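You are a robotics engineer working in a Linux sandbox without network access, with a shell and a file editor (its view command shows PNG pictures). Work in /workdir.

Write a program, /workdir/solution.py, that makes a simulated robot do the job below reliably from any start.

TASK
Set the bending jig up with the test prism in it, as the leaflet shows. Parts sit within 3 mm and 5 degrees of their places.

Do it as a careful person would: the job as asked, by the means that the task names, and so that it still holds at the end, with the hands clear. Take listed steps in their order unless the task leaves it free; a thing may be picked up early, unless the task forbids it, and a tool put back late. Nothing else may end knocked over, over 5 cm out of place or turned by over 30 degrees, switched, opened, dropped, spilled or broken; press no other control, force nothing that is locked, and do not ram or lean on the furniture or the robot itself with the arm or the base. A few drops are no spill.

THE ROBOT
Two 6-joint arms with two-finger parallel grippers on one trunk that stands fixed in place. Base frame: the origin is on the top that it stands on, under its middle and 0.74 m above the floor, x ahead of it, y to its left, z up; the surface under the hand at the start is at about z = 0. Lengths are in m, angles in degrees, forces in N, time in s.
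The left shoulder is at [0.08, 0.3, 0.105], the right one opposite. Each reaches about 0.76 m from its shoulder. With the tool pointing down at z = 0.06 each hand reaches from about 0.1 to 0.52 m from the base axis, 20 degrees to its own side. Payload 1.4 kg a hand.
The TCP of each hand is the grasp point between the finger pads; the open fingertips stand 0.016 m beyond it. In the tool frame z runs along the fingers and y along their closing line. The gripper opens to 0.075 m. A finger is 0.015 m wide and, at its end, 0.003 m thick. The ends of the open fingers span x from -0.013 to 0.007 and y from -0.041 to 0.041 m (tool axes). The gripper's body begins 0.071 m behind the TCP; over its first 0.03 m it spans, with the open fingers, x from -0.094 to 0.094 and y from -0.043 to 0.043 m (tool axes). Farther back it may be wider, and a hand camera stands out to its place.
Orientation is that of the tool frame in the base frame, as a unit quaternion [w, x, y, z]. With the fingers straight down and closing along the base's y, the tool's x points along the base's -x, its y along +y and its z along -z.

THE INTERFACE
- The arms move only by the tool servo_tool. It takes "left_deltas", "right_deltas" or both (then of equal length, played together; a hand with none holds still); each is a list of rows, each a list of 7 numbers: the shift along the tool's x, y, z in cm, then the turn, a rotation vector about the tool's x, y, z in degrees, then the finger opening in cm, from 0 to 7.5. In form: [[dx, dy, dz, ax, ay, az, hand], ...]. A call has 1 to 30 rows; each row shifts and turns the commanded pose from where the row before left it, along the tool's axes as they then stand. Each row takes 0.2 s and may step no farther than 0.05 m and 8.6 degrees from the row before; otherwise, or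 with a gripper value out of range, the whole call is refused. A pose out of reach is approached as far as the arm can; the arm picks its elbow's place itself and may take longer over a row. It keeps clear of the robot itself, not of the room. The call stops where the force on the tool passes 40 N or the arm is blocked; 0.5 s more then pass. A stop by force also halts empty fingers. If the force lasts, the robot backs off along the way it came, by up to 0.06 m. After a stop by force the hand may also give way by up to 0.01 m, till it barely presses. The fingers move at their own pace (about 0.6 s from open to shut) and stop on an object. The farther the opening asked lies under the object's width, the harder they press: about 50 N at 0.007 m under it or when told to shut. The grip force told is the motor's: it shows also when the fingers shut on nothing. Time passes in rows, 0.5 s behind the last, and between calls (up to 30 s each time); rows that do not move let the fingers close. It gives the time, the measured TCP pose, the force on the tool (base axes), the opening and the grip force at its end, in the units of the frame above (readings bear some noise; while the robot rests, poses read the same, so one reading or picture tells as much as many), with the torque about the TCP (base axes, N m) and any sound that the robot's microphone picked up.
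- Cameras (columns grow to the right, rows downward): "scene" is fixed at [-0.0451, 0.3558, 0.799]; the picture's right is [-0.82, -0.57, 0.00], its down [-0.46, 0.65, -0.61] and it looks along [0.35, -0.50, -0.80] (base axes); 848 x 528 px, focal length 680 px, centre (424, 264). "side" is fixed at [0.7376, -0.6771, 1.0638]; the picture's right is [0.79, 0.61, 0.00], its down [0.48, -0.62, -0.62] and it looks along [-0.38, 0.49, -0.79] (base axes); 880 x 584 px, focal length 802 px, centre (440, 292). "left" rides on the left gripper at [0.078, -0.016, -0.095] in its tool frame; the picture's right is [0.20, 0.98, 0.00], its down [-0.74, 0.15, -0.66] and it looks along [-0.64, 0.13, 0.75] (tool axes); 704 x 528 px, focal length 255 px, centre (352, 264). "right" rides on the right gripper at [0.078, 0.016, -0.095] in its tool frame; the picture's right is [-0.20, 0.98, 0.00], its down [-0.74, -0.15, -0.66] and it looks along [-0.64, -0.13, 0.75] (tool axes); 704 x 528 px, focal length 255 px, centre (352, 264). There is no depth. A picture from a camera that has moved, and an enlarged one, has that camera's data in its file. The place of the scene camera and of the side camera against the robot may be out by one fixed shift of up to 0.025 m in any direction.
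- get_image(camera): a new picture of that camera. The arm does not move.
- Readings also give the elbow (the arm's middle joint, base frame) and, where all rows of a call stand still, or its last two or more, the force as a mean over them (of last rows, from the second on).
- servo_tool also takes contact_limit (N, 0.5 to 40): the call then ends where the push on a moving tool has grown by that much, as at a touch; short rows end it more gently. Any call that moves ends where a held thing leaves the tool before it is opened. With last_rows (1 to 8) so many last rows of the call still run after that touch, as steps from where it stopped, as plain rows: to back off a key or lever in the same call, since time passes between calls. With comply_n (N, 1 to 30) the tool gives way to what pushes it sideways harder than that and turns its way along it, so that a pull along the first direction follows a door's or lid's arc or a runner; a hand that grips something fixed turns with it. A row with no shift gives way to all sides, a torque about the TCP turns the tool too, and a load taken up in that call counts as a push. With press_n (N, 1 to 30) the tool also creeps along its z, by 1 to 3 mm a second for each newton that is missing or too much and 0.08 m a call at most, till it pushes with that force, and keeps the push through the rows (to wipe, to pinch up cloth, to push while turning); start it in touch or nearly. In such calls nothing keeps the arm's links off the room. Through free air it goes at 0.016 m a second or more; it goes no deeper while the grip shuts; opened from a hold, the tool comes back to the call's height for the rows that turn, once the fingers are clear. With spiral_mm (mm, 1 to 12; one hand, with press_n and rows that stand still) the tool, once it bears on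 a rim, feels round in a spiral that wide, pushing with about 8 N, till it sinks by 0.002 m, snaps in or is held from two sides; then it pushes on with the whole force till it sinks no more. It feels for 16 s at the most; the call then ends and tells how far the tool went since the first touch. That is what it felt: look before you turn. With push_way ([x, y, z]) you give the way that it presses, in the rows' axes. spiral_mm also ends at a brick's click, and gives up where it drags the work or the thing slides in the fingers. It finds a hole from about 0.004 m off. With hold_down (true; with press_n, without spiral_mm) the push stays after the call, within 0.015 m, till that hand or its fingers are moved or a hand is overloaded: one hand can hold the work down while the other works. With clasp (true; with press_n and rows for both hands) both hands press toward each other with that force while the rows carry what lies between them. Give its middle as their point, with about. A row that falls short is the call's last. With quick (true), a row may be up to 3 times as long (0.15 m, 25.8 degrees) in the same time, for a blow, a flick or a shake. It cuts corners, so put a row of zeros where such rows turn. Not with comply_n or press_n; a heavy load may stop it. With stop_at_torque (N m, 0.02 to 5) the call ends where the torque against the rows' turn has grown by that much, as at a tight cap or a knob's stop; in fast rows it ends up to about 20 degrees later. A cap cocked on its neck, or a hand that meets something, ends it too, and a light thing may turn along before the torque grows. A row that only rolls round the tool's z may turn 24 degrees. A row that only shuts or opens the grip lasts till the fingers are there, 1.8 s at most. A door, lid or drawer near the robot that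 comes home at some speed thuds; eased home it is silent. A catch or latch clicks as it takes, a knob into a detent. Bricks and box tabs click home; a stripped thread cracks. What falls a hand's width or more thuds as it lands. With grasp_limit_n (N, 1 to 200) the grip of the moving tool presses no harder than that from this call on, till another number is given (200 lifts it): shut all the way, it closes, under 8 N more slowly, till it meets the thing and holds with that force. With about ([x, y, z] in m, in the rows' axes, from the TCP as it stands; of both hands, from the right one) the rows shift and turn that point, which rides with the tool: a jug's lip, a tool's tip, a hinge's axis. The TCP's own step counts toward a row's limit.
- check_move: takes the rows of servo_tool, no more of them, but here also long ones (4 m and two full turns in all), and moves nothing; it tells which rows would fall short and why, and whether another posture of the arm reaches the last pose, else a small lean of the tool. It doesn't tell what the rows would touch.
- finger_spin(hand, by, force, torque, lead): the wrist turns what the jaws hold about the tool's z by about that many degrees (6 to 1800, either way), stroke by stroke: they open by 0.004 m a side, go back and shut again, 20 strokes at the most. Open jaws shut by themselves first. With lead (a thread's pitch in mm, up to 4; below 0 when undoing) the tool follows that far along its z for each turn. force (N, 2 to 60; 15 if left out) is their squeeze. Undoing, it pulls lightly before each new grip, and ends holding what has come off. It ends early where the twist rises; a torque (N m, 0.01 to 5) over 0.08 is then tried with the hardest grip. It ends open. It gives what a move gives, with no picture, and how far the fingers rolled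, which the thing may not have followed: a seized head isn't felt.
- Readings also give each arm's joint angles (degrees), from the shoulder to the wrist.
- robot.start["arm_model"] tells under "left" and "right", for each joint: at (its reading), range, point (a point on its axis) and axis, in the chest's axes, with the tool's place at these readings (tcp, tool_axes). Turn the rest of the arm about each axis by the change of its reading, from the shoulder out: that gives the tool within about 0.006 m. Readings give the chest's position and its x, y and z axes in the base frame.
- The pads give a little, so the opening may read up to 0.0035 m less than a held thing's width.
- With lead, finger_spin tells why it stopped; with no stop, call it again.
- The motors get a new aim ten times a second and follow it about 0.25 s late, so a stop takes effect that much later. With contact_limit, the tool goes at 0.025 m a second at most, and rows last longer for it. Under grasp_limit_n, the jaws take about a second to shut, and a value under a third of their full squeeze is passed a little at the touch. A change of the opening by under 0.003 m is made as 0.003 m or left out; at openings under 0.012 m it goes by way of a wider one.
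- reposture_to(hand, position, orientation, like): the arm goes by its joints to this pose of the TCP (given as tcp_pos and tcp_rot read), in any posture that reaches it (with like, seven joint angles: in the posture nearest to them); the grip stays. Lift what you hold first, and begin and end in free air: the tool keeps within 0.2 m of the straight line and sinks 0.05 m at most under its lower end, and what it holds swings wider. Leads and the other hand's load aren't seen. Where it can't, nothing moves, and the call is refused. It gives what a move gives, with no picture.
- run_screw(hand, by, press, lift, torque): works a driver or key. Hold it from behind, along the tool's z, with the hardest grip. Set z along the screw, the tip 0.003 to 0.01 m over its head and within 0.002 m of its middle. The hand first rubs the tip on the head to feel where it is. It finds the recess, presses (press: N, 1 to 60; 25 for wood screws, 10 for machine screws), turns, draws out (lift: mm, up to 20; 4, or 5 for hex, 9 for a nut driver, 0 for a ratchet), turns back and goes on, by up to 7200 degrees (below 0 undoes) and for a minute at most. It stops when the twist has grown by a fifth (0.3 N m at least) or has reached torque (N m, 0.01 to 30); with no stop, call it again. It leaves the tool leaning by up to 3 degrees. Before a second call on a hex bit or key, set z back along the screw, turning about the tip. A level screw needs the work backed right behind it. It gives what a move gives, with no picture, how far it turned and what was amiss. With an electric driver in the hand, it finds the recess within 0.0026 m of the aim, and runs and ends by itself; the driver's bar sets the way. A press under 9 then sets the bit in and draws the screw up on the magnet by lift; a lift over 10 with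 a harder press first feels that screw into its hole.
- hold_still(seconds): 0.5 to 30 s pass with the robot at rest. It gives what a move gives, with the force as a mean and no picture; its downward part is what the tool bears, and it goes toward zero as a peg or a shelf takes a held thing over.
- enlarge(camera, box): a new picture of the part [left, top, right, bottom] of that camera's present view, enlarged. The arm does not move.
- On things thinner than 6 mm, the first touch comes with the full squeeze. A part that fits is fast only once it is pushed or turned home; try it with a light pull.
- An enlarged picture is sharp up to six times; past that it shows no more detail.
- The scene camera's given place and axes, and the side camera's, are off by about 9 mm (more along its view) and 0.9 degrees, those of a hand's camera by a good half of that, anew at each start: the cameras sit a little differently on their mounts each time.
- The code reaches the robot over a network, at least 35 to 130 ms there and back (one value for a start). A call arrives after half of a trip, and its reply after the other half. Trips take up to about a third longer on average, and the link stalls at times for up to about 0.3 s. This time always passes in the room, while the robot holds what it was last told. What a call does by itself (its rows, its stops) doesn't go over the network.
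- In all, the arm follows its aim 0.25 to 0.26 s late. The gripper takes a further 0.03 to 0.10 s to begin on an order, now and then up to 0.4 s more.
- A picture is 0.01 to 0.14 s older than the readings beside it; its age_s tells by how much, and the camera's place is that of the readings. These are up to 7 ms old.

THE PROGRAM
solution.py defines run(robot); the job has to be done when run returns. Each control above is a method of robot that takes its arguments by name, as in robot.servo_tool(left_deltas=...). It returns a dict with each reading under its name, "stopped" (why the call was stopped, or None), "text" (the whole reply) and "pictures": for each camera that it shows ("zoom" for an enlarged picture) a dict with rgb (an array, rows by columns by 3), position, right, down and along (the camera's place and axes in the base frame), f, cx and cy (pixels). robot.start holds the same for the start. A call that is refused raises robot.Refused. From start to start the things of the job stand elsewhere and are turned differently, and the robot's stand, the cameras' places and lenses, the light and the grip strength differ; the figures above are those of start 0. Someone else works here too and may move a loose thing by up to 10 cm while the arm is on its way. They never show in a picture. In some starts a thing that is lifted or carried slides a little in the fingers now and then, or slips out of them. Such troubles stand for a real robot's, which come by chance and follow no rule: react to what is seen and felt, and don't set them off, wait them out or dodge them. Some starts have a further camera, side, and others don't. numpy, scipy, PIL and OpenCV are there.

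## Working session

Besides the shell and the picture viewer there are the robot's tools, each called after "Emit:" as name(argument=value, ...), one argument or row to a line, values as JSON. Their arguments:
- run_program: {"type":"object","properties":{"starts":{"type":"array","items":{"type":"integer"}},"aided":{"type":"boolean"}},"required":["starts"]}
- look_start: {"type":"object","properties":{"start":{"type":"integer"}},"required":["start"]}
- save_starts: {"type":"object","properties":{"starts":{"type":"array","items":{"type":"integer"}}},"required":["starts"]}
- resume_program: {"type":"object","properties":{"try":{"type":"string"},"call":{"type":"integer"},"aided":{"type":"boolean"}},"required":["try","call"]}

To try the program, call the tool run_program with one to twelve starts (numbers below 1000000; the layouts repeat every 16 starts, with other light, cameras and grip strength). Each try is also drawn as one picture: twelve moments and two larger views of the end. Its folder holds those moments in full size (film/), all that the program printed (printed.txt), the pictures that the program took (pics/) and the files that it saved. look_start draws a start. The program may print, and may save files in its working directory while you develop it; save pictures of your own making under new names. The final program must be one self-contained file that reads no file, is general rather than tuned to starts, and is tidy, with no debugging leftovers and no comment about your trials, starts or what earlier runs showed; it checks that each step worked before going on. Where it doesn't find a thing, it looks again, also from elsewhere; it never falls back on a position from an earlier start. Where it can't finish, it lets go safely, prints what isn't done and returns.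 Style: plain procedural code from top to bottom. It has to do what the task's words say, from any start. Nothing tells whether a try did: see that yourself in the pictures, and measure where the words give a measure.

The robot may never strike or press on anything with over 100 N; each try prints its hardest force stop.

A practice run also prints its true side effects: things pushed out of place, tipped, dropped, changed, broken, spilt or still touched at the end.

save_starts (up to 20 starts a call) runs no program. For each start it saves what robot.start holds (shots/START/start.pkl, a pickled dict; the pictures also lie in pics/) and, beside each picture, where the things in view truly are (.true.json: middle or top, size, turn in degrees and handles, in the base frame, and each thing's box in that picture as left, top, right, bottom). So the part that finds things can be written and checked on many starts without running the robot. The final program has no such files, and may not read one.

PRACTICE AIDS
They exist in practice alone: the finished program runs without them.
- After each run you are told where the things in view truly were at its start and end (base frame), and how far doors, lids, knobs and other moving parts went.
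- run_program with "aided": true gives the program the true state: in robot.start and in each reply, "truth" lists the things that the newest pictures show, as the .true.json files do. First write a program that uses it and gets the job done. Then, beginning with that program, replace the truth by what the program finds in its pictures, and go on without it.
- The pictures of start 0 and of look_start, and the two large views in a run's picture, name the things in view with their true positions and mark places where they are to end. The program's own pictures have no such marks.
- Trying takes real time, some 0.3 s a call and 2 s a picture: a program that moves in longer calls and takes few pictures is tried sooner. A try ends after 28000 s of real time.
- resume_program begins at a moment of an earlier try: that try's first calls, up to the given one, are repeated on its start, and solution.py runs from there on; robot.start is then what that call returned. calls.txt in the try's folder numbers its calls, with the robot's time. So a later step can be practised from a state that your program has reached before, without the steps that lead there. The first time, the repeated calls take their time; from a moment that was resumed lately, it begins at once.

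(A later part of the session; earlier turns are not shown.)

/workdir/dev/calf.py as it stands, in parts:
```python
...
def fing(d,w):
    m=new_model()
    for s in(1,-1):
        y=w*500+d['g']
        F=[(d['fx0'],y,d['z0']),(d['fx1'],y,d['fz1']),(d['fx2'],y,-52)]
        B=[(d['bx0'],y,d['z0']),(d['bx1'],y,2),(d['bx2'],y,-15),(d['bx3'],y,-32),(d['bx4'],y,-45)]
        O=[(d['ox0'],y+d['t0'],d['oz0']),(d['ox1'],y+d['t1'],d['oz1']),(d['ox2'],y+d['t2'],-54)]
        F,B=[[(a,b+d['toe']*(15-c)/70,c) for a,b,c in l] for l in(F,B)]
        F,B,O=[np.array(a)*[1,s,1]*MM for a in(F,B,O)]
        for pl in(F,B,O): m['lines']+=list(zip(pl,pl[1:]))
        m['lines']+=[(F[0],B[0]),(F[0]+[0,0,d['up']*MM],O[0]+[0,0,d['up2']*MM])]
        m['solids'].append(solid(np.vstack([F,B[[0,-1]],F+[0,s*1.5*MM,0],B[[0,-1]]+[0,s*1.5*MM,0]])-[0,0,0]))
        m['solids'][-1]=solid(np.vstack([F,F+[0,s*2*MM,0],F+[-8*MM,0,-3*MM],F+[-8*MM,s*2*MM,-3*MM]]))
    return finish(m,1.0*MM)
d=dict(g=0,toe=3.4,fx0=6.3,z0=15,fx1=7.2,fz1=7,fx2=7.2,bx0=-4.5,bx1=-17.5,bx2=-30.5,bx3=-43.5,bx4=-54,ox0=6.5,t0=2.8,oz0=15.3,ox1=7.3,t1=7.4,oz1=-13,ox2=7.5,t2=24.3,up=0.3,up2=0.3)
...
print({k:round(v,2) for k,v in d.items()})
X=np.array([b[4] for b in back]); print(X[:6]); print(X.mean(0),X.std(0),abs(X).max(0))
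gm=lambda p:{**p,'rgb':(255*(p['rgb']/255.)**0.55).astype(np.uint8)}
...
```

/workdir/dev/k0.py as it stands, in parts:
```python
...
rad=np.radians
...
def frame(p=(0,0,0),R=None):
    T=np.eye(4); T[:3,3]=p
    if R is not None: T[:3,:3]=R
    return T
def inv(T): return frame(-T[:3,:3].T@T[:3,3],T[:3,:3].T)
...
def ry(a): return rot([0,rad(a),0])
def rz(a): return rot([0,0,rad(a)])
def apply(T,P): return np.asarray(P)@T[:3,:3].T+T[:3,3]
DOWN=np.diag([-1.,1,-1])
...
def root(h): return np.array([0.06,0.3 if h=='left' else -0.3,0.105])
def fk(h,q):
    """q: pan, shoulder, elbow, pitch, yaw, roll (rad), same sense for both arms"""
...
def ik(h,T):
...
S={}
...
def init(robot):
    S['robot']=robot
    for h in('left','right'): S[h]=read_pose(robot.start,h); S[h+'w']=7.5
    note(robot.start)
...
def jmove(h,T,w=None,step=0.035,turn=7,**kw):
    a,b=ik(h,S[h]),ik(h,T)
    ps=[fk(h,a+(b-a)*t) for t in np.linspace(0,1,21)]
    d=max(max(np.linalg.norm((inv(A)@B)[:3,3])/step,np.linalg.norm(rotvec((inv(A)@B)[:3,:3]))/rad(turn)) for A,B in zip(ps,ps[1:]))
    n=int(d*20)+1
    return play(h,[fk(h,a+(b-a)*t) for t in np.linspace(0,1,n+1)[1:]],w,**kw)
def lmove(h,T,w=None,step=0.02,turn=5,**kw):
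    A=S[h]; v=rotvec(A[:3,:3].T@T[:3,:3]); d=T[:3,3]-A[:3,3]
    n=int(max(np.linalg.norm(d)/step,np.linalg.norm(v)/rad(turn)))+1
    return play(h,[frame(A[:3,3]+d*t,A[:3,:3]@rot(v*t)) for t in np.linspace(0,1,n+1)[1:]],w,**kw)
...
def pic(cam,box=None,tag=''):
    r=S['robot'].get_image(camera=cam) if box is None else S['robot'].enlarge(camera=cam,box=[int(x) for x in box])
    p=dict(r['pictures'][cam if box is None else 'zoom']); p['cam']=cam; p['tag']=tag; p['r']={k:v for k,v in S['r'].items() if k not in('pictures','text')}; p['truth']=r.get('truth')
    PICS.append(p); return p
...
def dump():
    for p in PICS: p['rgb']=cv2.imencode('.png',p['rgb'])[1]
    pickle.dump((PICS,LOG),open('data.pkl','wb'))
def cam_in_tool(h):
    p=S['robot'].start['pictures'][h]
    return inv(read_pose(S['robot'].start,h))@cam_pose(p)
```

View /tmp/a.png

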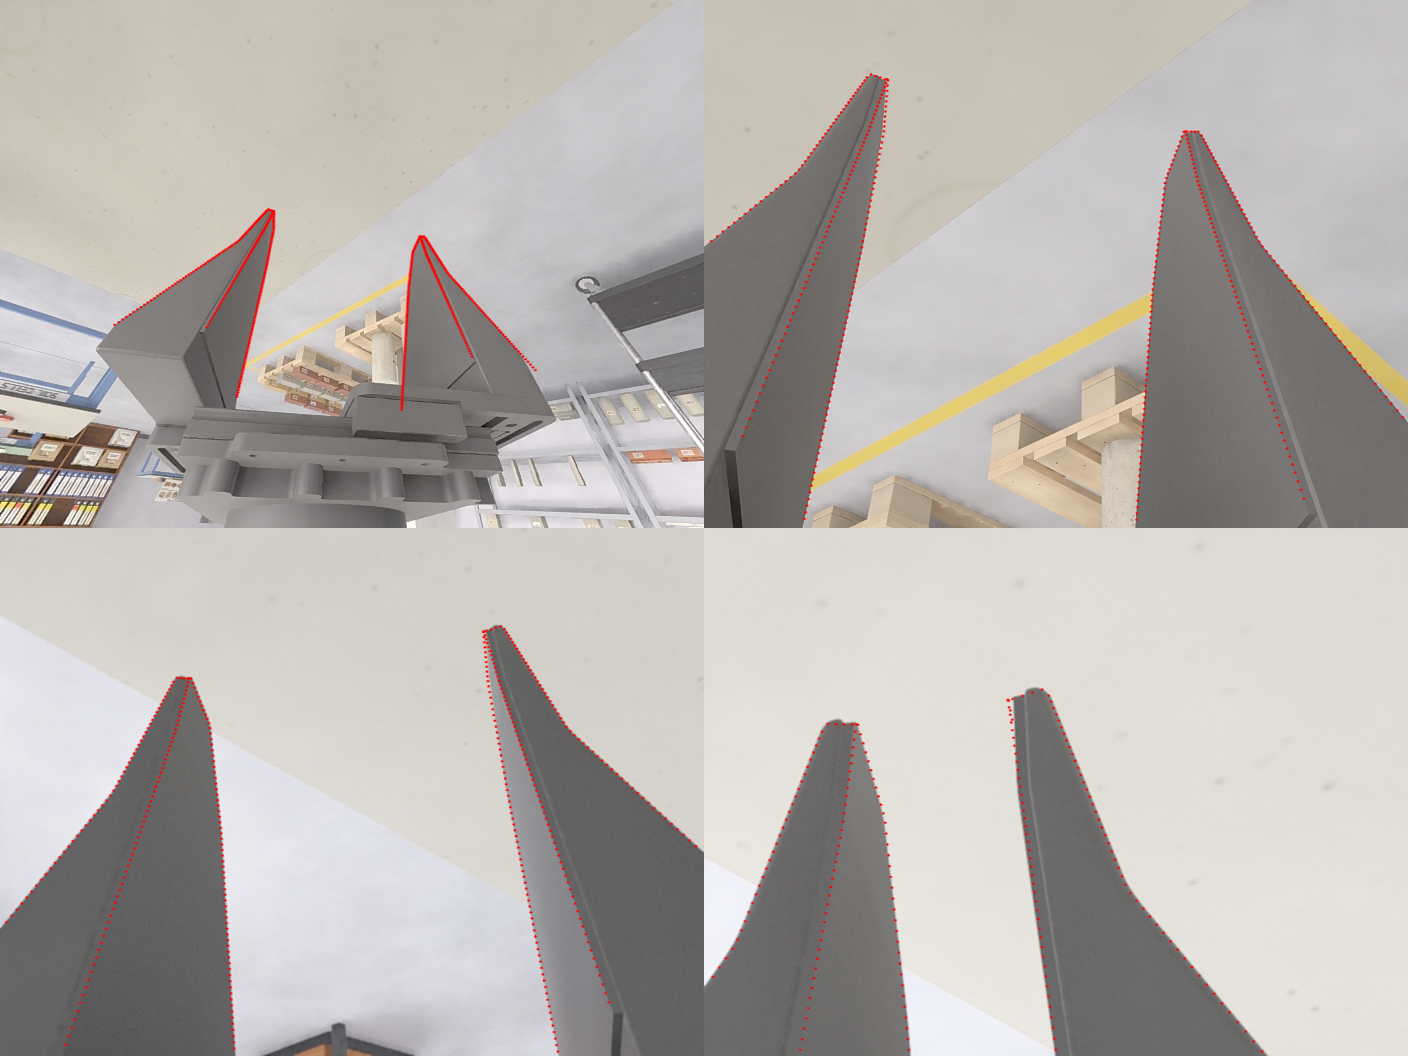

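```bash
cd /workdir; python3 - <<'EOF'
s=open('dev/calf.py').read()
s=s.replace("d['toe']*(15-c)/70","d['toe']*max(0,d['fz1']-c)/56").replace("(d['bx1'],y,2)","(d['bx1'],y,d['fz1'])")
a=s.index('d=dict('); b=s.index('G=[]')
s=s[:a]+"d=dict(g=0,toe=3.5,fx0=7,z0=15.5,fx1=7,fz1=4,fx2=7.2,bx0=-3.8,bx1=-15.5,bx2=-32,bx3=-46.5,bx4=-58,ox0=7,t0=2.9,oz0=16,ox1=7.2,t1=7.6,oz1=-11,ox2=7.1,t2=25.6,up=0.1,up2=0.3)\n"+s[b:]
s=s.replace("print(X[:6]);","")
open('dev/calf.py','w').write(s)
EOF
python3 dev/calf.py; python3 -c "
import cv2; i=cv2.imread('/tmp/a.png'); cv2.imwrite('/tmp/a.png',i[528:])"
```

```text
{'g': 0.06, 'toe': 3.45, 'fx0': 7.09, 'z0': 15.5, 'fx1': 7.27, 'fz1': 1.69, 'fx2': 7.18, 'bx0': -3.8, 'bx1': -16.28, 'bx2': -31.45, 'bx3': -46.67, 'bx4': -58.63, 'ox0': 6.9, 't0': 2.75, 'oz0': 15.95, 'ox1': 7.1, 't1': 7.61, 'oz1': -11.71, 'ox2': 7.01, 't2': 25.34, 'up': -0.73, 'up2': 0.16}
[-0.1  0.3 -1.6 -0.1 -0.  -0. ] [4.4 3.1 4.8 0.2 0.3 0.2] [ 9.8  5.9 10.   0.6  0.6  0.7]
```

View /tmp/a.png

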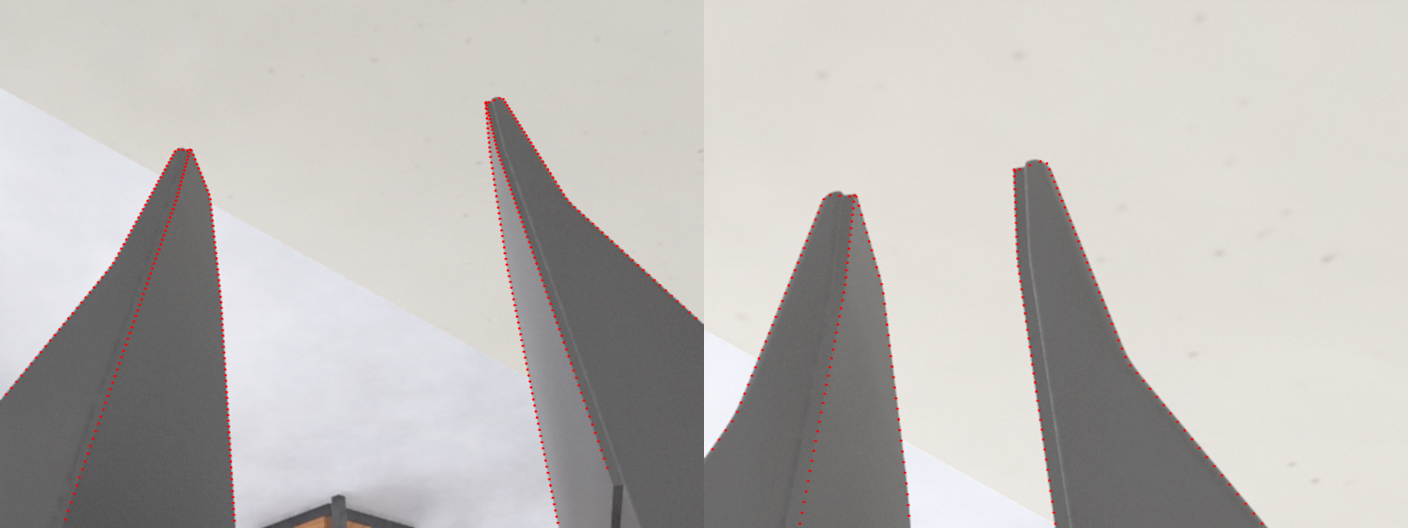

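```bash
cd /workdir; cat > dev/tour.py <<'EOF'
def run(robot):
    init(robot)
    rng=np.random.default_rng(1)
    tr=robot.start['truth']
    c=np.array([t for t in tr if 'base' in t['name']][0]['centre'])
    lo=rad([-140,-60,22,-80,-80,-112]); hi=rad([140,110,165,84,80,112])
    for h,s in(('left',1),('right',-1)):
        T=S[h].copy(); T[2,3]+=0.02; lmove(h,T)
        jmove(h,frame([0.40,0.30*s,0.20],ry(-25)@DOWN))
        jmove(h,frame([0.25,0.50*s,0.20],rz(45*s)@ry(-20)@DOWN))
        pic(h,[200,180,500,405],tag='fing')
    for h,s in(('left',1),('right',-1)):
        home=S[h].copy(); C=cam_in_tool(h)
        pan=np.degrees(np.arctan2(*(c-root(h))[1::-1]))
        jmove(h,frame(root(h)+rz(pan)@[0.3,0,0.11],rz(pan)@ry(-20)@DOWN)); mid=S[h].copy()
        n=0
        while n<26:
            R=rz(pan+rng.uniform(-110,110))@ry(-rng.uniform(-5,45))@DOWN
            T=frame(c+[*rng.uniform(-.1,.1,2),rng.uniform(0.13,0.2) if h=='right' else rng.uniform(0.07,0.18)],R); q=ik(h,T)
            if q is None or (q<lo).any() or (q>hi).any(): continue
            u=apply(inv(T@C),c); u=u[:2]/u[2]
            if abs(u[0])>0.5 or not -0.65<u[1]<-0.2: continue
            a=ik(h,S[h]); zmin=0.155 if h=='right' else 0.095
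            if min(min(fk(h,a+(q-a)*t)[2,3],(fk(h,a+(q-a)*t)@C)[2,3]-0.02) for t in np.linspace(0,1,10))<zmin: continue
            n+=1; jmove(h,T); pic(h,tag='basefull')
        jmove(h,mid); jmove(h,home)
    dump()
EOF
cat dev/k0.py dev/tour.py > solution.py
```

```text
(no output)
```

Emit:
run_program(
  starts=[1,7,2],
  aided=true,
)

```text
start 1: the program ran to its end; ended at 134 s after 118 calls; force stops 0; side effects: none; picture: runs/006_start1/film.png
truly, at the start (base frame, m): bending jig base middle [0.342, -0.003, 0.026], turned 30.0 degrees; support roller middle [0.425, -0.31, 0.021], turned -114.0 degrees; guide column middle [0.426, -0.223, 0.063], turned -114.0 degrees; support roller middle [0.403, -0.361, 0.021], turned -114.0 degrees; guide column middle [0.49, -0.251, 0.063], turned -114.0 degrees; test prism middle [0.356, 0.369, 0.02], turned 127.0 degrees; crosshead middle [0.503, 0.256, 0.019], turned 177.0 degrees; pressure pad middle [0.15, 0.08, 0.011], turned 132.0 degrees; jig parts board middle [0.434, -0.292, 0.016], turned -114.0 degrees; leaflet middle [0.694, -0.032, 0.133], turned -88.0 degrees
truly, at the end (base frame, m): bending jig base middle [0.342, -0.003, 0.026], turned 30.0 degrees; support roller middle [0.425, -0.31, 0.021], turned -114.0 degrees; guide column middle [0.426, -0.223, 0.063], turned -114.0 degrees; support roller middle [0.403, -0.361, 0.021], turned -114.0 degrees; guide column middle [0.49, -0.251, 0.063], turned -114.0 degrees; test prism middle [0.356, 0.369, 0.02], turned 127.0 degrees; crosshead middle [0.503, 0.256, 0.019], turned 177.0 degrees; pressure pad middle [0.15, 0.08, 0.011], turned 132.0 degrees; jig parts board middle [0.434, -0.292, 0.016], turned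 -114.0 degrees

start 7: the program ran to its end; ended at 155 s after 118 calls; force stops 0; side effects: none; picture: runs/006_start7/film.png
truly, at the start (base frame, m): bending jig base middle [0.208, -0.014, 0.026], turned 36.0 degrees; support roller middle [0.384, -0.299, 0.021], turned -84.0 degrees; guide column middle [0.342, -0.223, 0.063], turned -84.0 degrees; support roller middle [0.389, -0.354, 0.021], turned -84.0 degrees; guide column middle [0.411, -0.216, 0.063], turned -84.0 degrees; test prism middle [0.229, 0.361, 0.02], turned -5.0 degrees; crosshead middle [0.398, 0.261, 0.019], turned -42.0 degrees; pressure pad middle [0.356, 0.146, 0.011], turned 89.0 degrees; jig parts board middle [0.382, -0.279, 0.016], turned -84.0 degrees; leaflet middle [0.624, -0.059, 0.133], turned -101.0 degrees
truly, at the end (base frame, m): bending jig base middle [0.208, -0.014, 0.026], turned 36.0 degrees; support roller middle [0.384, -0.299, 0.021], turned -84.0 degrees; guide column middle [0.342, -0.223, 0.063], turned -84.0 degrees; support roller middle [0.389, -0.354, 0.021], turned -84.0 degrees; guide column middle [0.411, -0.216, 0.063], turned -84.0 degrees; test prism middle [0.229, 0.361, 0.02], turned -5.0 degrees; crosshead middle [0.398, 0.261, 0.019], turned -42.0 degrees; pressure pad middle [0.356, 0.146, 0.011], turned 89.0 degrees; jig parts board middle [0.382, -0.279, 0.016], turned -84.0 degrees

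start 2: the program ran to its end; ended at 135 s after 118 calls; force stops 0; side effects: none; picture: runs/006_start2/film.png
truly, at the start (base frame, m): bending jig base middle [0.345, 0.016, 0.026], turned -21.0 degrees; support roller middle [0.49, -0.319, 0.021], turned -92.0 degrees; guide column middle [0.458, -0.238, 0.063], turned -92.0 degrees; support roller middle [0.488, -0.374, 0.021], turned -92.0 degrees; guide column middle [0.528, -0.241, 0.063], turned -92.0 degrees; test prism middle [0.342, 0.309, 0.02], turned 0.0 degrees; crosshead middle [0.4, 0.207, 0.019], turned 101.0 degrees; pressure pad middle [0.531, 0.28, 0.011], turned 21.0 degrees; jig parts board middle [0.491, -0.299, 0.016], turned -92.0 degrees; leaflet middle [0.7, -0.005, 0.133], turned -89.0 degrees
truly, at the end (base frame, m): bending jig base middle [0.345, 0.016, 0.026], turned -21.0 degrees; support roller middle [0.49, -0.319, 0.021], turned -92.0 degrees; guide column middle [0.458, -0.238, 0.063], turned -92.0 degrees; support roller middle [0.488, -0.374, 0.021], turned -92.0 degrees; guide column middle [0.528, -0.241, 0.063], turned -92.0 degrees; test prism middle [0.342, 0.309, 0.02], turned 0.0 degrees; crosshead middle [0.4, 0.207, 0.019], turned 101.0 degrees; pressure pad middle [0.531, 0.28, 0.011], turned 21.0 degrees; jig parts board middle [0.491, -0.299, 0.016], turned -92.0 degrees
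```

```bash
mkdir -p /workdir/src; cd /workdir; cat > src/1_geometry.py <<'EOF'
"""Sets the bending jig up as its leaflet shows: rollers, prism, columns, crosshead, pressure pad.

Every part is found by fitting a model of its edges to the pictures. The hand cameras measure the
held part and its seat in the same picture, so the errors of the soft arms drop out.
"""
import cv2
import numpy as np
from scipy.spatial import ConvexHull
from scipy.spatial.transform import Rotation

MM = 0.001
DEG = np.pi / 180
HANDS = ("left", "right")
UP = np.array([0.0, 0.0, 1.0])


# ---------------------------------------------------------------- frames

def turn(vector):
    return Rotation.from_rotvec(vector).as_matrix()


def turn_vector(R):
    return Rotation.from_matrix(R).as_rotvec()


def about(axis, angle):
    """Rotation about the x, y or z axis (0, 1, 2), in radians."""
    i, j = (axis + 1) % 3, (axis + 2) % 3
    R = np.eye(3)
    R[i, i] = R[j, j] = np.cos(angle)
    R[j, i] = np.sin(angle)
    R[i, j] = -R[j, i]
    return R


def frame(position=(0, 0, 0), R=None):
    T = np.eye(4)
    T[:3, 3] = position
    if R is not None:
        T[:3, :3] = R
    return T


def spun(axis, degrees):
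    return frame(R=about(axis, degrees * DEG))


def inverse(T):
    return frame(-T[:3, :3].T @ T[:3, 3], T[:3, :3].T)


def moved(T, points):
    return np.asarray(points) @ T[:3, :3].T + T[:3, 3]


def raised(T, height):
    return frame((0, 0, height)) @ T


def blend(A, B, share):
    R = A[:3, :3] @ turn(share * turn_vector(A[:3, :3].T @ B[:3, :3]))
    return frame(A[:3, 3] + share * (B[:3, 3] - A[:3, 3]), R)


def gap(A, B):
    """Distance and angle between two poses."""
    return np.linalg.norm(A[:3, 3] - B[:3, 3]), np.linalg.norm(turn_vector(A[:3, :3].T @ B[:3, :3]))


def unit(v):
    return v / max(np.linalg.norm(v), 1e-12)


def swing(a, b):
    """The least rotation that takes direction a to direction b."""
    axis = np.cross(a, b)
    return turn(unit(axis) * np.arctan2(np.linalg.norm(axis), a @ b))


# ---------------------------------------------------------------- arm kinematics
# Joints, alike for both arms: pan, shoulder, elbow, wrist pitch, wrist yaw, roll.

UPPER_ARM, FOREARM, WRIST_LINK, ELBOW_BEND = 0.264, 0.2522, 0.074, 13.76 * DEG
WRIST_TO_TCP = np.array([0.044, 0.0, 0.1663])
ROOT = {"left": np.array([0.06, 0.3, 0.105]), "right": np.array([0.06, -0.3, 0.105])}
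LOWEST = np.array([-140, -80, 20, -86, -85, -116]) * DEG
HIGHEST = np.array([140, 112, 168, 86.5, 85, 116]) * DEG
DOWN = np.diag([-1.0, 1.0, -1.0])


def joint_points(hand, q):
    """Shoulder, elbow, pitch joint, wrist centre, and the axes of the last link before the wrist."""
    pan = about(2, q[0])
    slope = q[1] + q[2] - ELBOW_BEND
    link = pan @ about(1, q[1] + q[2] + q[3])
    shoulder = ROOT[hand] + pan @ [0.02, 0, 0]
    elbow = shoulder + pan @ [UPPER_ARM * np.sin(q[1]), 0, UPPER_ARM * np.cos(q[1])]
    pitch = elbow + pan @ [FOREARM * np.sin(slope), 0, FOREARM * np.cos(slope)]
    return shoulder, elbow, pitch, pitch + link[:, 2] * WRIST_LINK, link


def tool_pose(hand, q):
    wrist, link = joint_points(hand, q)[3:]
    R = link @ about(0, q[4]) @ about(2, q[5])
    return frame(wrist + R @ WRIST_TO_TCP, R)


def joints_for(hand, T):
    """Joint angles for a tool pose; out of reach, the elbow's angle falls below its range."""
    w = T[:3, 3] - T[:3, :3] @ WRIST_TO_TCP - ROOT[hand]
    pan = np.arctan2(w[1], w[0])
    M = about(2, -pan) @ T[:3, :3]
    pitch = np.arctan2(M[0, 2], M[2, 2]) % (2 * np.pi)
    out = np.hypot(w[0], w[1]) - 0.02 - WRIST_LINK * np.sin(pitch)
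    up = w[2] - WRIST_LINK * np.cos(pitch)
    cosine = (out ** 2 + up ** 2 - UPPER_ARM ** 2 - FOREARM ** 2) / (2 * UPPER_ARM * FOREARM)
    bend = np.arccos(np.clip(cosine, -1, 1))
    shoulder = np.arctan2(out, up) - np.arctan2(FOREARM * np.sin(bend), UPPER_ARM + FOREARM * np.cos(bend))
    elbow = bend + ELBOW_BEND
    return np.array([pan, shoulder, elbow, pitch - shoulder - elbow,
                     -np.arcsin(np.clip(M[1, 2], -1, 1)), np.arctan2(M[1, 0], M[1, 1])])


def joint_room(q):
    return min((q - LOWEST).min(), (HIGHEST - q).min())


def joint_axes(hand, q):
    """A point on each joint's axis, and that axis."""
    shoulder, elbow, pitch, wrist, link = joint_points(hand, q)
    roll = (link @ about(0, q[4]))[:, 2]
    return (np.array([ROOT[hand], shoulder, elbow, pitch, wrist, wrist]),
            np.array([UP, link[:, 1], link[:, 1], link[:, 1], link[:, 0], roll]))


def jacobian(hand, q, point):
    """Shift of a point that rides with the tool, and the tool's turn, for each joint."""
    points, axes = joint_axes(hand, q)
    return np.vstack([np.cross(axes, point - points).T, axes.T])


EOF
cat > src/2_models.py <<'EOF'
# ---------------------------------------------------------------- models (measures in mm)
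# A model has edges to be matched with pictures, and convex solids that hide things and are in the way.

def convex(points):
    points = np.asarray(points, float)
    middle = (points.min(0) + points.max(0)) / 2
    return {"planes": np.unique(ConvexHull(points).equations.round(6), axis=0), "middle": middle,
            "radius": np.linalg.norm(points - middle, axis=1).max(), "corners": points}


def empty_model():
    return {"lines": [], "rings": [], "flanks": [], "solids": []}


def rectangle(x0, x1, y0, y1, z):
    return [(x0, y0, z), (x1, y0, z), (x1, y1, z), (x0, y1, z)]


def add_loft(model, loops, faint=()):
    """A solid through some loops of corners; the faint loops give no edges."""
    loops = [np.array(loop, float) * MM for loop in loops]
    for k, loop in enumerate(loops):
        if k not in faint:
            model["lines"] += zip(loop, np.roll(loop, 1, axis=0))
    for lower, upper in zip(loops, loops[1:]):
        model["lines"] += zip(lower, upper)
    model["solids"].append(convex(np.vstack(loops)))


def add_box(model, x0, x1, y0, y1, z0, z1, faint=()):
    add_loft(model, [rectangle(x0, x1, y0, y1, z0), rectangle(x0, x1, y0, y1, z1)], faint)


def add_turned(model, x, y, profile, bore=None, faint=()):
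    """A round solid from (radius, height) pairs, with the mouth of a bore in its top."""
    profile = np.array(profile, float) * MM
    foot = np.array([x, y, 0]) * MM
    model["rings"] += [(foot + z * UP, r) for k, (r, z) in enumerate(profile) if k not in faint]
    if bore:
        model["rings"].append((foot + profile[-1, 1] * UP, bore * MM))
    model["flanks"] += [(foot, lower, upper) for lower, upper in zip(profile, profile[1:])]
    model["solids"].append(convex(np.vstack([foot + z * UP + r * circle(16) for r, z in profile])))


def circle(count):
    angles = np.arange(count) * 2 * np.pi / count
    return np.stack([np.cos(angles), np.sin(angles), 0 * angles], 1)


def along(a, b, step):
    """Points along a line, and its direction at each."""
    count = int(np.linalg.norm(b - a) / step + 0.45)
    return a + np.outer((np.arange(count) + 0.5) / max(count, 1), b - a), np.tile(unit(b - a), (count, 1))


def finished(model, step):
    pieces = [along(a, b, step * MM) for a, b in model["lines"]]
    for centre, radius in model["rings"]:
        spokes = circle(int(9 * radius / (step * MM)))
        pieces.append((centre + radius * spokes, np.cross(UP, spokes)))
    corners = np.vstack([solid["corners"] for solid in model["solids"]])
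    model.update(points=np.vstack([p for p, _ in pieces]), tangents=np.vstack([t for _, t in pieces]),
                 step=step * MM, corners=corners[ConvexHull(corners).vertices],
                 middle=(corners.min(0) + corners.max(0)) / 2)
    return model


def base_model():
    model = empty_model()
    add_box(model, -99.5, 99.5, -79.5, 79.5, 2.5, 17.5)
    for s in (1, -1):
        add_turned(model, 0, 58 * s, [(13.95, 18), (13.95, 40)], bore=8.7)
        add_turned(model, 86.5 * s, 0, [(5, 18), (5, 48.5), (1.5, 52)], faint=[0])
        x = 50 * s
        add_box(model, x - 3.9, x + 3.9, -33, 33, 18, 29.8, faint=[0])
        for t in (1, -1):
            add_loft(model, [rectangle(x - 14, x + 14, t * inner, t * 39, z)
                             for inner, z in ((33, 18), (33, 44.5), (35.5, 48))], faint=[1])
            for k in (1, -1):
                add_loft(model, [rectangle(x + k * side, x + k * 14, t * inner, t * 33, z)
                                 for side, inner, z in ((5.5, 21.5, 18), (5.5, 21.5, 44.5), (8, 24.5, 48))], faint=[1])
    return finished(model, 2)


def board_model():
    model = empty_model()
    add_box(model, -104.6, 104.6, -59.7, 59.7, 0.3, 7.6)
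    for s in (1, -1):
        add_turned(model, -60, 35 * s, [(12.95, 8), (12.95, 32)], bore=8.5)
        for x in (20, 75):
            for k in (1, -1):
                add_box(model, x + 6 * k, x + 8.9 * k, 23.1 * s, 28.9 * s, 8, 21.8)
    for x in (20, 75):
        model["solids"].append(convex(MM * np.array(rectangle(x - 4, x + 4, -30, 30, 8) + rectangle(x - 4, x + 4, -30, 30, 16))))
    return finished(model, 2)


def rod_model(radius, length, chamfer):
    model = empty_model()
    half = length / 2
    add_turned(model, 0, 0, [(radius - chamfer, -half), (radius, chamfer - half),
                             (radius, half - chamfer), (radius - chamfer, half)])
    return finished(model, 1.2)


def prism_model():
    model = empty_model()
    add_box(model, -80, 80, -19.8, 19.8, -19.8, 19.8)
    return finished(model, 2)


def crosshead_model():
    model = empty_model()
    add_box(model, -45.7, 45.7, -15.5, 15.5, 16, 31.8)
    add_turned(model, 0, 0, [(14.5, 32), (14.5, 39)], bore=11.1)
    for s in (1, -1):
        add_turned(model, 58 * s, 0, [(15.45, 0.1), (15.45, 32)], bore=7.25)
        add_box(model, 34.2 * s, 41.9 * s, -15.6, 15.6, 0, 16, faint=[1])
    return finished(model, 1.5)


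def pad_model():
    model = empty_model()
    add_turned(model, 0, 0, [(17, 8.5), (17, 19.5), (14.5, 22)])
    add_turned(model, 0, 0, [(8, 0), (9.2, 1.5), (9.2, 8.5)], faint=[1, 2])
    return finished(model, 1)


def finger_model(opening):
    """The fingers in the tool frame at an opening given in m; the solids include the gripper's body."""
    model = empty_model()
    for s in (1, -1):
        front, back, outer, heel = [(np.array(line) * MM + [0, opening / 2, 0]) * [1, s, 1] for line in (
            [(7.1, 0.05, 15.5), (7.25, 0.05, 1.7), (7.2, 3.35, -52)],
            [(-3.8, 0.05, 15.5), (-16.3, 0.05, 1.7), (-31.5, 1.1, -15), (-46.7, 2.1, -32), (-55, 2.7, -41.5)],
            [(6.9, 2.8, 15.9), (7.1, 7.65, -11.7), (7, 23.7, -50)],
            [(7, 29, -62), (7, 4, -62), (7, 29, -72), (7, 4, -72), (-80, 4, -70), (-80, 25, -70)])]
        for line in (front, back, outer, [front[0], back[0]], [front[0], outer[0]]):
            model["lines"] += zip(line, line[1:])
        knee = (np.array([(7.2, 0.9, -11.7), (-28.5, 0.9, -11.7), (-28.5, 6, -11.7)]) * MM + [0, opening / 2, 0]) * [1, s, 1]
        model["solids"].append(convex(np.vstack([front[:2], back[:2], outer[:2], knee, back[0] + [0, 2.7 * s * MM, 0]])))
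        model["solids"].append(convex(np.vstack([knee, outer[1:], front[2], back[2:], heel])))
    model["solids"].append(convex(MM * np.array(rectangle(-90, -2, -50, 50, -68) + rectangle(-90, -2, -50, 50, -150))))
    return finished(model, 1)


MODELS = {"base": base_model(), "board": board_model(), "roller": rod_model(5, 64, 0.8),
          "column": rod_model(7, 110, 2.1), "prism": prism_model(), "crosshead": crosshead_model(),
          "pad": pad_model()}


EOF
cat > src/3_fit.py <<'EOF'
# ---------------------------------------------------------------- fitting models to pictures
# Poses in this section are in the camera's frame; screens are (model, pose) pairs that may hide edges.

def pixels(picture, points):
    depth = np.maximum(points[..., 2], 1e-4)
    return np.stack([picture["cx"] + picture["f"] * points[..., 0] / depth,
                     picture["cy"] + picture["f"] * points[..., 1] / depth], -1)


def tones(picture, blur):
    if blur not in picture:
        picture[blur] = cv2.GaussianBlur(np.log(picture["rgb"].astype(np.float32) + 25), (0, 0), blur)
    return picture[blur]


def outline(model, eye):
    """Points and tangents of the fixed edges, and of the round parts' contours as seen from the eye."""
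    pieces = [(model["points"], model["tangents"])]
    for foot, (r0, z0), (r1, z1) in model["flanks"]:
        e = eye - foot
        cosine = (r0 + (r1 - r0) / (z1 - z0) * (e[2] - z0)) / max(np.hypot(e[0], e[1]), 1e-9)
        if abs(cosine) < 1:
            for s in (1, -1):
                spoke = about(2, np.arctan2(e[1], e[0]) + s * np.arccos(cosine))[:, 0]
                pieces.append(along(foot + r0 * spoke + z0 * UP, foot + r1 * spoke + z1 * UP, model["step"]))
    return np.vstack([p for p, _ in pieces]), np.vstack([t for _, t in pieces])


def hidden(model, eye, points, grow):
    """Which points lie behind or inside the model's solids, grown by so much."""
    covered = np.zeros(len(points), bool)
    rays = points - eye
    lengths = (rays * rays).sum(1)
    for solid in model["solids"]:
        nearest = eye + rays * np.clip(rays @ (solid["middle"] - eye) / lengths, 0, 1)[:, None]
        near = ~covered & (np.linalg.norm(nearest - solid["middle"], axis=1) < solid["radius"] + max(grow, 0))
        if near.any():
            normals, offsets = solid["planes"][:, :3], solid["planes"][:, 3] - grow
            a, b = normals @ eye + offsets, points[near] @ normals.T + offsets
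            cut = a / np.where(np.abs(a - b) < 1e-12, 1e-12, a - b)
            enter = np.where(a > 0, np.where(b > 0, 2, cut), 0).max(1)
            covered[near] = enter < np.where((a <= 0) & (b > 0), cut, 1).min(1)
    return covered


def in_view(picture, points, screens):
    """Which points, given in the camera's frame, the picture shows."""
    spots = pixels(picture, points)
    rows, columns = picture["rgb"].shape[:2]
    shown = (points[:, 2] > 0.03) & (spots > 3).all(1) & (spots < [columns - 3, rows - 3]).all(1)
    for model, pose in screens:
        back = inverse(pose)
        shown[shown] = ~hidden(model, back[:3, 3], moved(back, points[shown]), 0.4 * MM)
    return shown


def visible_edges(picture, model, pose, screens):
    """Visible edge points in the model's frame, their pixels, and the edge's normal in the picture."""
    eye = inverse(pose)[:3, 3]
    points, tangents = outline(model, eye)
    shown = in_view(picture, moved(pose, points), screens)
    shown[shown] = ~hidden(model, eye, points[shown], -0.2 * MM)
    points, tangents = points[shown], tangents[shown]
    seen = moved(pose, points)
    spots = pixels(picture, seen)
    runs = (pixels(picture, moved(pose, points + 1e-4 * tangents)) - spots) / 1e-4
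    lengths = np.linalg.norm(runs, axis=1)
    keep = lengths > 0.2 * picture["f"] / seen[:, 2]
    runs = runs[keep] / lengths[keep, None]
    return points[keep], spots[keep], np.stack([-runs[:, 1], runs[:, 0]], 1)


def edges_across(picture, spots, normals, reach):
    """Offsets and strengths (0 to 1) of the strongest steps in colour along each normal."""
    blur = 0.8 if reach <= 8 else 1.3 if reach <= 20 else 2.2
    step = 0.7 * blur
    offsets = np.arange(-int(reach / step) - 3, int(reach / step) + 4) * step
    profile = 0
    for side in (-2 * blur, 0, 2 * blur):
        at = (spots + side * normals[:, ::-1] * [1, -1])[:, None] + normals[:, None] * offsets[None, :, None]
        at = (at - 0.5).astype(np.float32)
        profile = profile + cv2.remap(tones(picture, blur), at[..., 0], at[..., 1], cv2.INTER_LINEAR,
                                      borderMode=cv2.BORDER_REPLICATE) / 3
    slope = np.linalg.norm(profile[:, 2:] - profile[:, :-2], axis=2)
    a, b, c = slope[:, :-2], slope[:, 1:-1], slope[:, 2:]
    peaks = np.where((b > a) & (b >= c), b, 0)
    places = offsets[2:-2] + 0.5 * step * (a - c) / np.minimum(a - 2 * b + c, -1e-6)
    best = np.argsort(-peaks, axis=1)[:, :4]
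    peaks = np.take_along_axis(peaks, best, 1)
    return np.where(peaks > 0, np.take_along_axis(places, best, 1), 0), peaks ** 2 / (peaks ** 2 + 0.08 ** 2)


def fit(views, model, pose, play, spreads=(4, 2, 1, 0.5, 0.3), pivot=None):
    """Moves the model till its edges lie on those of the pictures.

    Each view is (picture, pose of its camera, screens), all in the frame that `pose` is given in.
    `play` is how far the pose may be out: a shift and a turn, or three of each along the model's axes.
    `spreads` are the search widths in mm. Gives the pose, the share of edges found, and their number.
    """
    pivot = model["middle"] if pivot is None else pivot
    stiffness = np.diag(1 / np.repeat(play, 6 // len(play)) ** 2)
    total = np.zeros(6)
    score, count = 0.0, 0
    for spread in spreads:
        matches = []
        for picture, camera, screens in views:
            back = inverse(camera)
            points, spots, normals = visible_edges(picture, model, back @ pose, [(m, back @ T) for m, T in screens])
            if len(points) >= 10:
                scale = MM * picture["f"] / np.median(moved(back @ pose, points)[:, 2])
                width = max(spread * scale, 0.7)
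                matches.append((picture, back, points, spots, normals, scale, width,
                                *edges_across(picture, spots, normals, 2.5 * width + 1)))
        if not matches:
            return pose, 0.0, 0
        for narrowing in (1, 1, 1, 0.7, 0.7):
            normal_matrix, pull, found = stiffness.copy(), -stiffness @ total, []
            for picture, back, points, spots, normals, scale, width, offsets, strengths in matches:
                local = back @ pose
                seen = moved(local, points)
                misses = offsets - ((pixels(picture, seen) - spots) * normals).sum(1)[:, None]
                likely = strengths * np.exp(-0.5 * (misses / (narrowing * width)) ** 2)
                weights = likely.sum(1) / (likely.sum(1) + 0.25) * np.sqrt(likely.max(1)) / (8 * width ** 2)
                across = np.column_stack([normals, -(normals * seen[:, :2]).sum(1) / seen[:, 2]])
                across = across * picture["f"] / seen[:, 2:] @ local[:3, :3]
                rows = np.hstack([across, np.cross(points - pivot, across)])
                normal_matrix += (rows.T * weights) @ rows
                pull += (rows.T * weights) @ ((likely * misses).sum(1) / (likely.sum(1) + 1e-9))
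                found.append((strengths * np.exp(-0.5 * (misses / max(0.5 * scale, 1.0)) ** 2)).max(1))
            change = np.linalg.solve(normal_matrix, pull)
            total += change
            pose = pose @ frame(pivot + change[:3], turn(change[3:])) @ frame(-pivot)
        found = np.concatenate(found)
        score, count = found.mean(), len(found)
    return pose, score, count


EOF
cat > dev/util.py <<'EOF'
import pickle,cv2,numpy as np,glob,os
for _f in sorted(glob.glob('/workdir/src/*.py')): exec(compile(open(_f).read(),_f,'exec'))
np.set_printoptions(precision=2,suppress=True,linewidth=170)
def load(run):
    d=glob.glob(f'/workdir/runs/{run}*')[0]
    P,L=pickle.load(open(d+'/data.pkl','rb'))
    for p in P: p['rgb']=cv2.imdecode(p['rgb'],1)
    return P,L
def mont(ims,out='/tmp/a.png',cols=2,scale=1.0):
    ims=[cv2.resize(i,None,fx=scale,fy=scale,interpolation=cv2.INTER_AREA if scale<1 else cv2.INTER_CUBIC) for i in ims]
    W=max(i.shape[1] for i in ims);H=max(i.shape[0] for i in ims)
    m=np.zeros((H*((len(ims)+cols-1)//cols),W*cols,3),np.uint8)
    for k,i in enumerate(ims):
        if i.ndim==2: i=np.dstack([i]*3)
        m[(k//cols)*H:(k//cols)*H+i.shape[0],(k%cols)*W:(k%cols)*W+i.shape[1]]=i
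    cv2.imwrite(out,m[...,::-1])
def draw(p,m,T,screens=(),im=None,col=(255,0,0)):
    im=p['rgb'].copy() if im is None else im
    for a in visible_edges(p,m,T,screens)[1]: cv2.circle(im,(int((a[0]-.5)*16),int((a[1]-.5)*16)),10,col,-1,cv2.LINE_AA,4)
    return im
def rpose(r,h):
    q=r[h+'_tcp_rot']
    return frame(r[h+'_tcp_pos'],Rotation.from_quat([q[1],q[2],q[3],q[0]]).as_matrix())
def cpose(p):
    u,_,v=np.linalg.svd(np.stack([p['right'],p['down'],p['along']],1))
    return frame(p['position'],u@v)
def jread(r,h):
    a=np.array(r[h+'_joint angles'])[[0,1,3,4,5,6]]; a[4]-=90
    return a*DEG*([-1,1,1,1,-1,-1] if h=='left' else 1)
EOF
cat > dev/armcal.py <<'EOF'
exec(open('dev/util.py').read())
I=np.eye(4)
MO={'left':frame([0.078,-0.016,-0.0945],turn(DEG*np.array([-34.31,-27.97,74.7]))),'right':frame([0.078,0.016,-0.095],turn(DEG*np.array([-29.48,-36.21,96.83])))}
OUT=[]
for run in('006_start1','006_start7','006_start2'):
    P,L=load(run); t=[t for t in P[0]['truth'] if 'base' in t['name']][0]; W=frame([*t['centre'][:2],0])@spun(2,t['yaw'])
    for h in HANDS:
        p=[p for p in P if p['cam']==h and p['tag']=='fing'][0]; fm=finger_model(p['r'][h+'_gripper_width'])
        T,sc,n=max((fit([(p,I,[])],fm,inverse(frame(d)@MO[h]),(0.006,0.006),(6,4,2,1,.5,.3,.2),MO[h][:3,3]) for d in [(0,0,0),(.005,0,.005),(-.005,0,-.005)]),key=lambda r:r[1])
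        M=inverse(T); print(run,h,(M[:3,3]-MO[h][:3,3])*1000,turn_vector(M[:3,:3]@MO[h][:3,:3].T)/DEG,round(sc,2))
        bias=np.zeros(6); first=True
        for p in P:
            if p['cam']!=h or p['tag']!='basefull': continue
            q=(jread(p['r'],h)+joints_for(h,rpose(p['r'],h)))/2
            T0=inverse(tool_pose(h,q+bias)@M)@W; scr=[(fm,T)]
            st=[frame((x,y,0))@T0 for x in(-.016,0,.016) for y in(-.016,0,.016)] if first else [frame((x,y,0))@T0 for x,y in((0,0),(.008,0),(-.008,0),(0,.008),(0,-.008))]
            r=max((fit([(p,I,scr)],MODELS['base'],s,(.02,.1),(6,4,2)) for s in st),key=lambda r:r[1])
            r=fit([(p,I,scr)],MODELS['base'],r[0],(.02,.1),(2,1,.5,.3))
            true=W@inverse(r[0])@T; d=joints_for(h,true)-q
            cmd=[c for tag,rr,c in L if rr['t']==p['r']['t']][0][h]
            if r[1]>0.45: bias=d if first else 0.7*bias+0.3*d; first=False
            OUT.append(dict(run=run,h=h,q=q,d=d,score=r[1],cmd=joints_for(h,cmd),true=true,W=W,dj=jread(p['r'],h)-joints_for(h,rpose(p['r'],h))))
pickle.dump(OUT,open('dev/armcal.pkl','wb'))
for run in('006_start1','006_start7','006_start2'):
  for h in HANDS:
    o=[x for x in OUT if x['run']==run and x['h']==h and x['score']>0.45]
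    D=np.array([x['d'] for x in o])/DEG; print(run,h,len(o),np.mean([x['score'] for x in o]).round(2),D.mean(0),D.std(0))
print(np.std([x['dj'] for x in OUT],0)/DEG,np.mean([x['dj'] for x in OUT],0)/DEG)
EOF
time python3 dev/armcal.py
```

```text
006_start1 left [ 0.38 -3.11 -2.58] [ 0.45 -0.21  0.01] 0.77
006_start1 right [8.13 3.57 1.9 ] [ 0.05 -0.08 -0.05] 0.89
006_start7 left [-0.59  3.68  9.6 ] [ 0.4  -0.06 -0.06] 0.82
006_start7 right [ 1.23 -1.03  3.3 ] [-0.36 -0.24  0.55] 0.86
006_start2 left [ 0.68  2.74 -6.48] [ 0.18  0.05 -0.15] 0.78
006_start2 right [ 3.41  4.24 -9.37] [-0.15 -0.32 -0.46] 0.82
006_start1 left 26 0.72 [-0.1   1.21 -1.11  1.41 -2.12 -0.75] [0.23 0.2  0.49 0.34 0.13 0.21]
006_start1 right 26 0.64 [-1.08  1.02 -0.48  1.51 -1.24 -1.19] [0.22 0.23 0.47 0.33 0.28 0.27]
006_start7 left 26 0.69 [-0.94 -0.09  0.98 -0.66 -1.7  -2.9 ] [0.32 0.33 0.26 0.33 0.26 0.37]
006_start7 right 26 0.69 [ 4.31 -0.55  1.25 -3.13  2.18  8.79] [1.25 1.44 1.18 1.46 0.93 1.05]
006_start2 left 26 0.63 [-1.32 -1.85  1.7  -2.44 -0.53 -0.24] [0.41 0.46 0.75 0.73 0.44 0.47]
006_start2 right 26 0.69 [ 1.84 -0.85  1.07 -1.64  1.5   1.02] [0.32 0.49 0.73 0.65 0.28 0.32]
[0.05 0.06 0.08 0.07 0.06 0.06] [ 0.   -0.02  0.03 -0.02 -0.   -0.01]
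real	0m47.476s
user	0m46.708s
sys	0m0.602s
```

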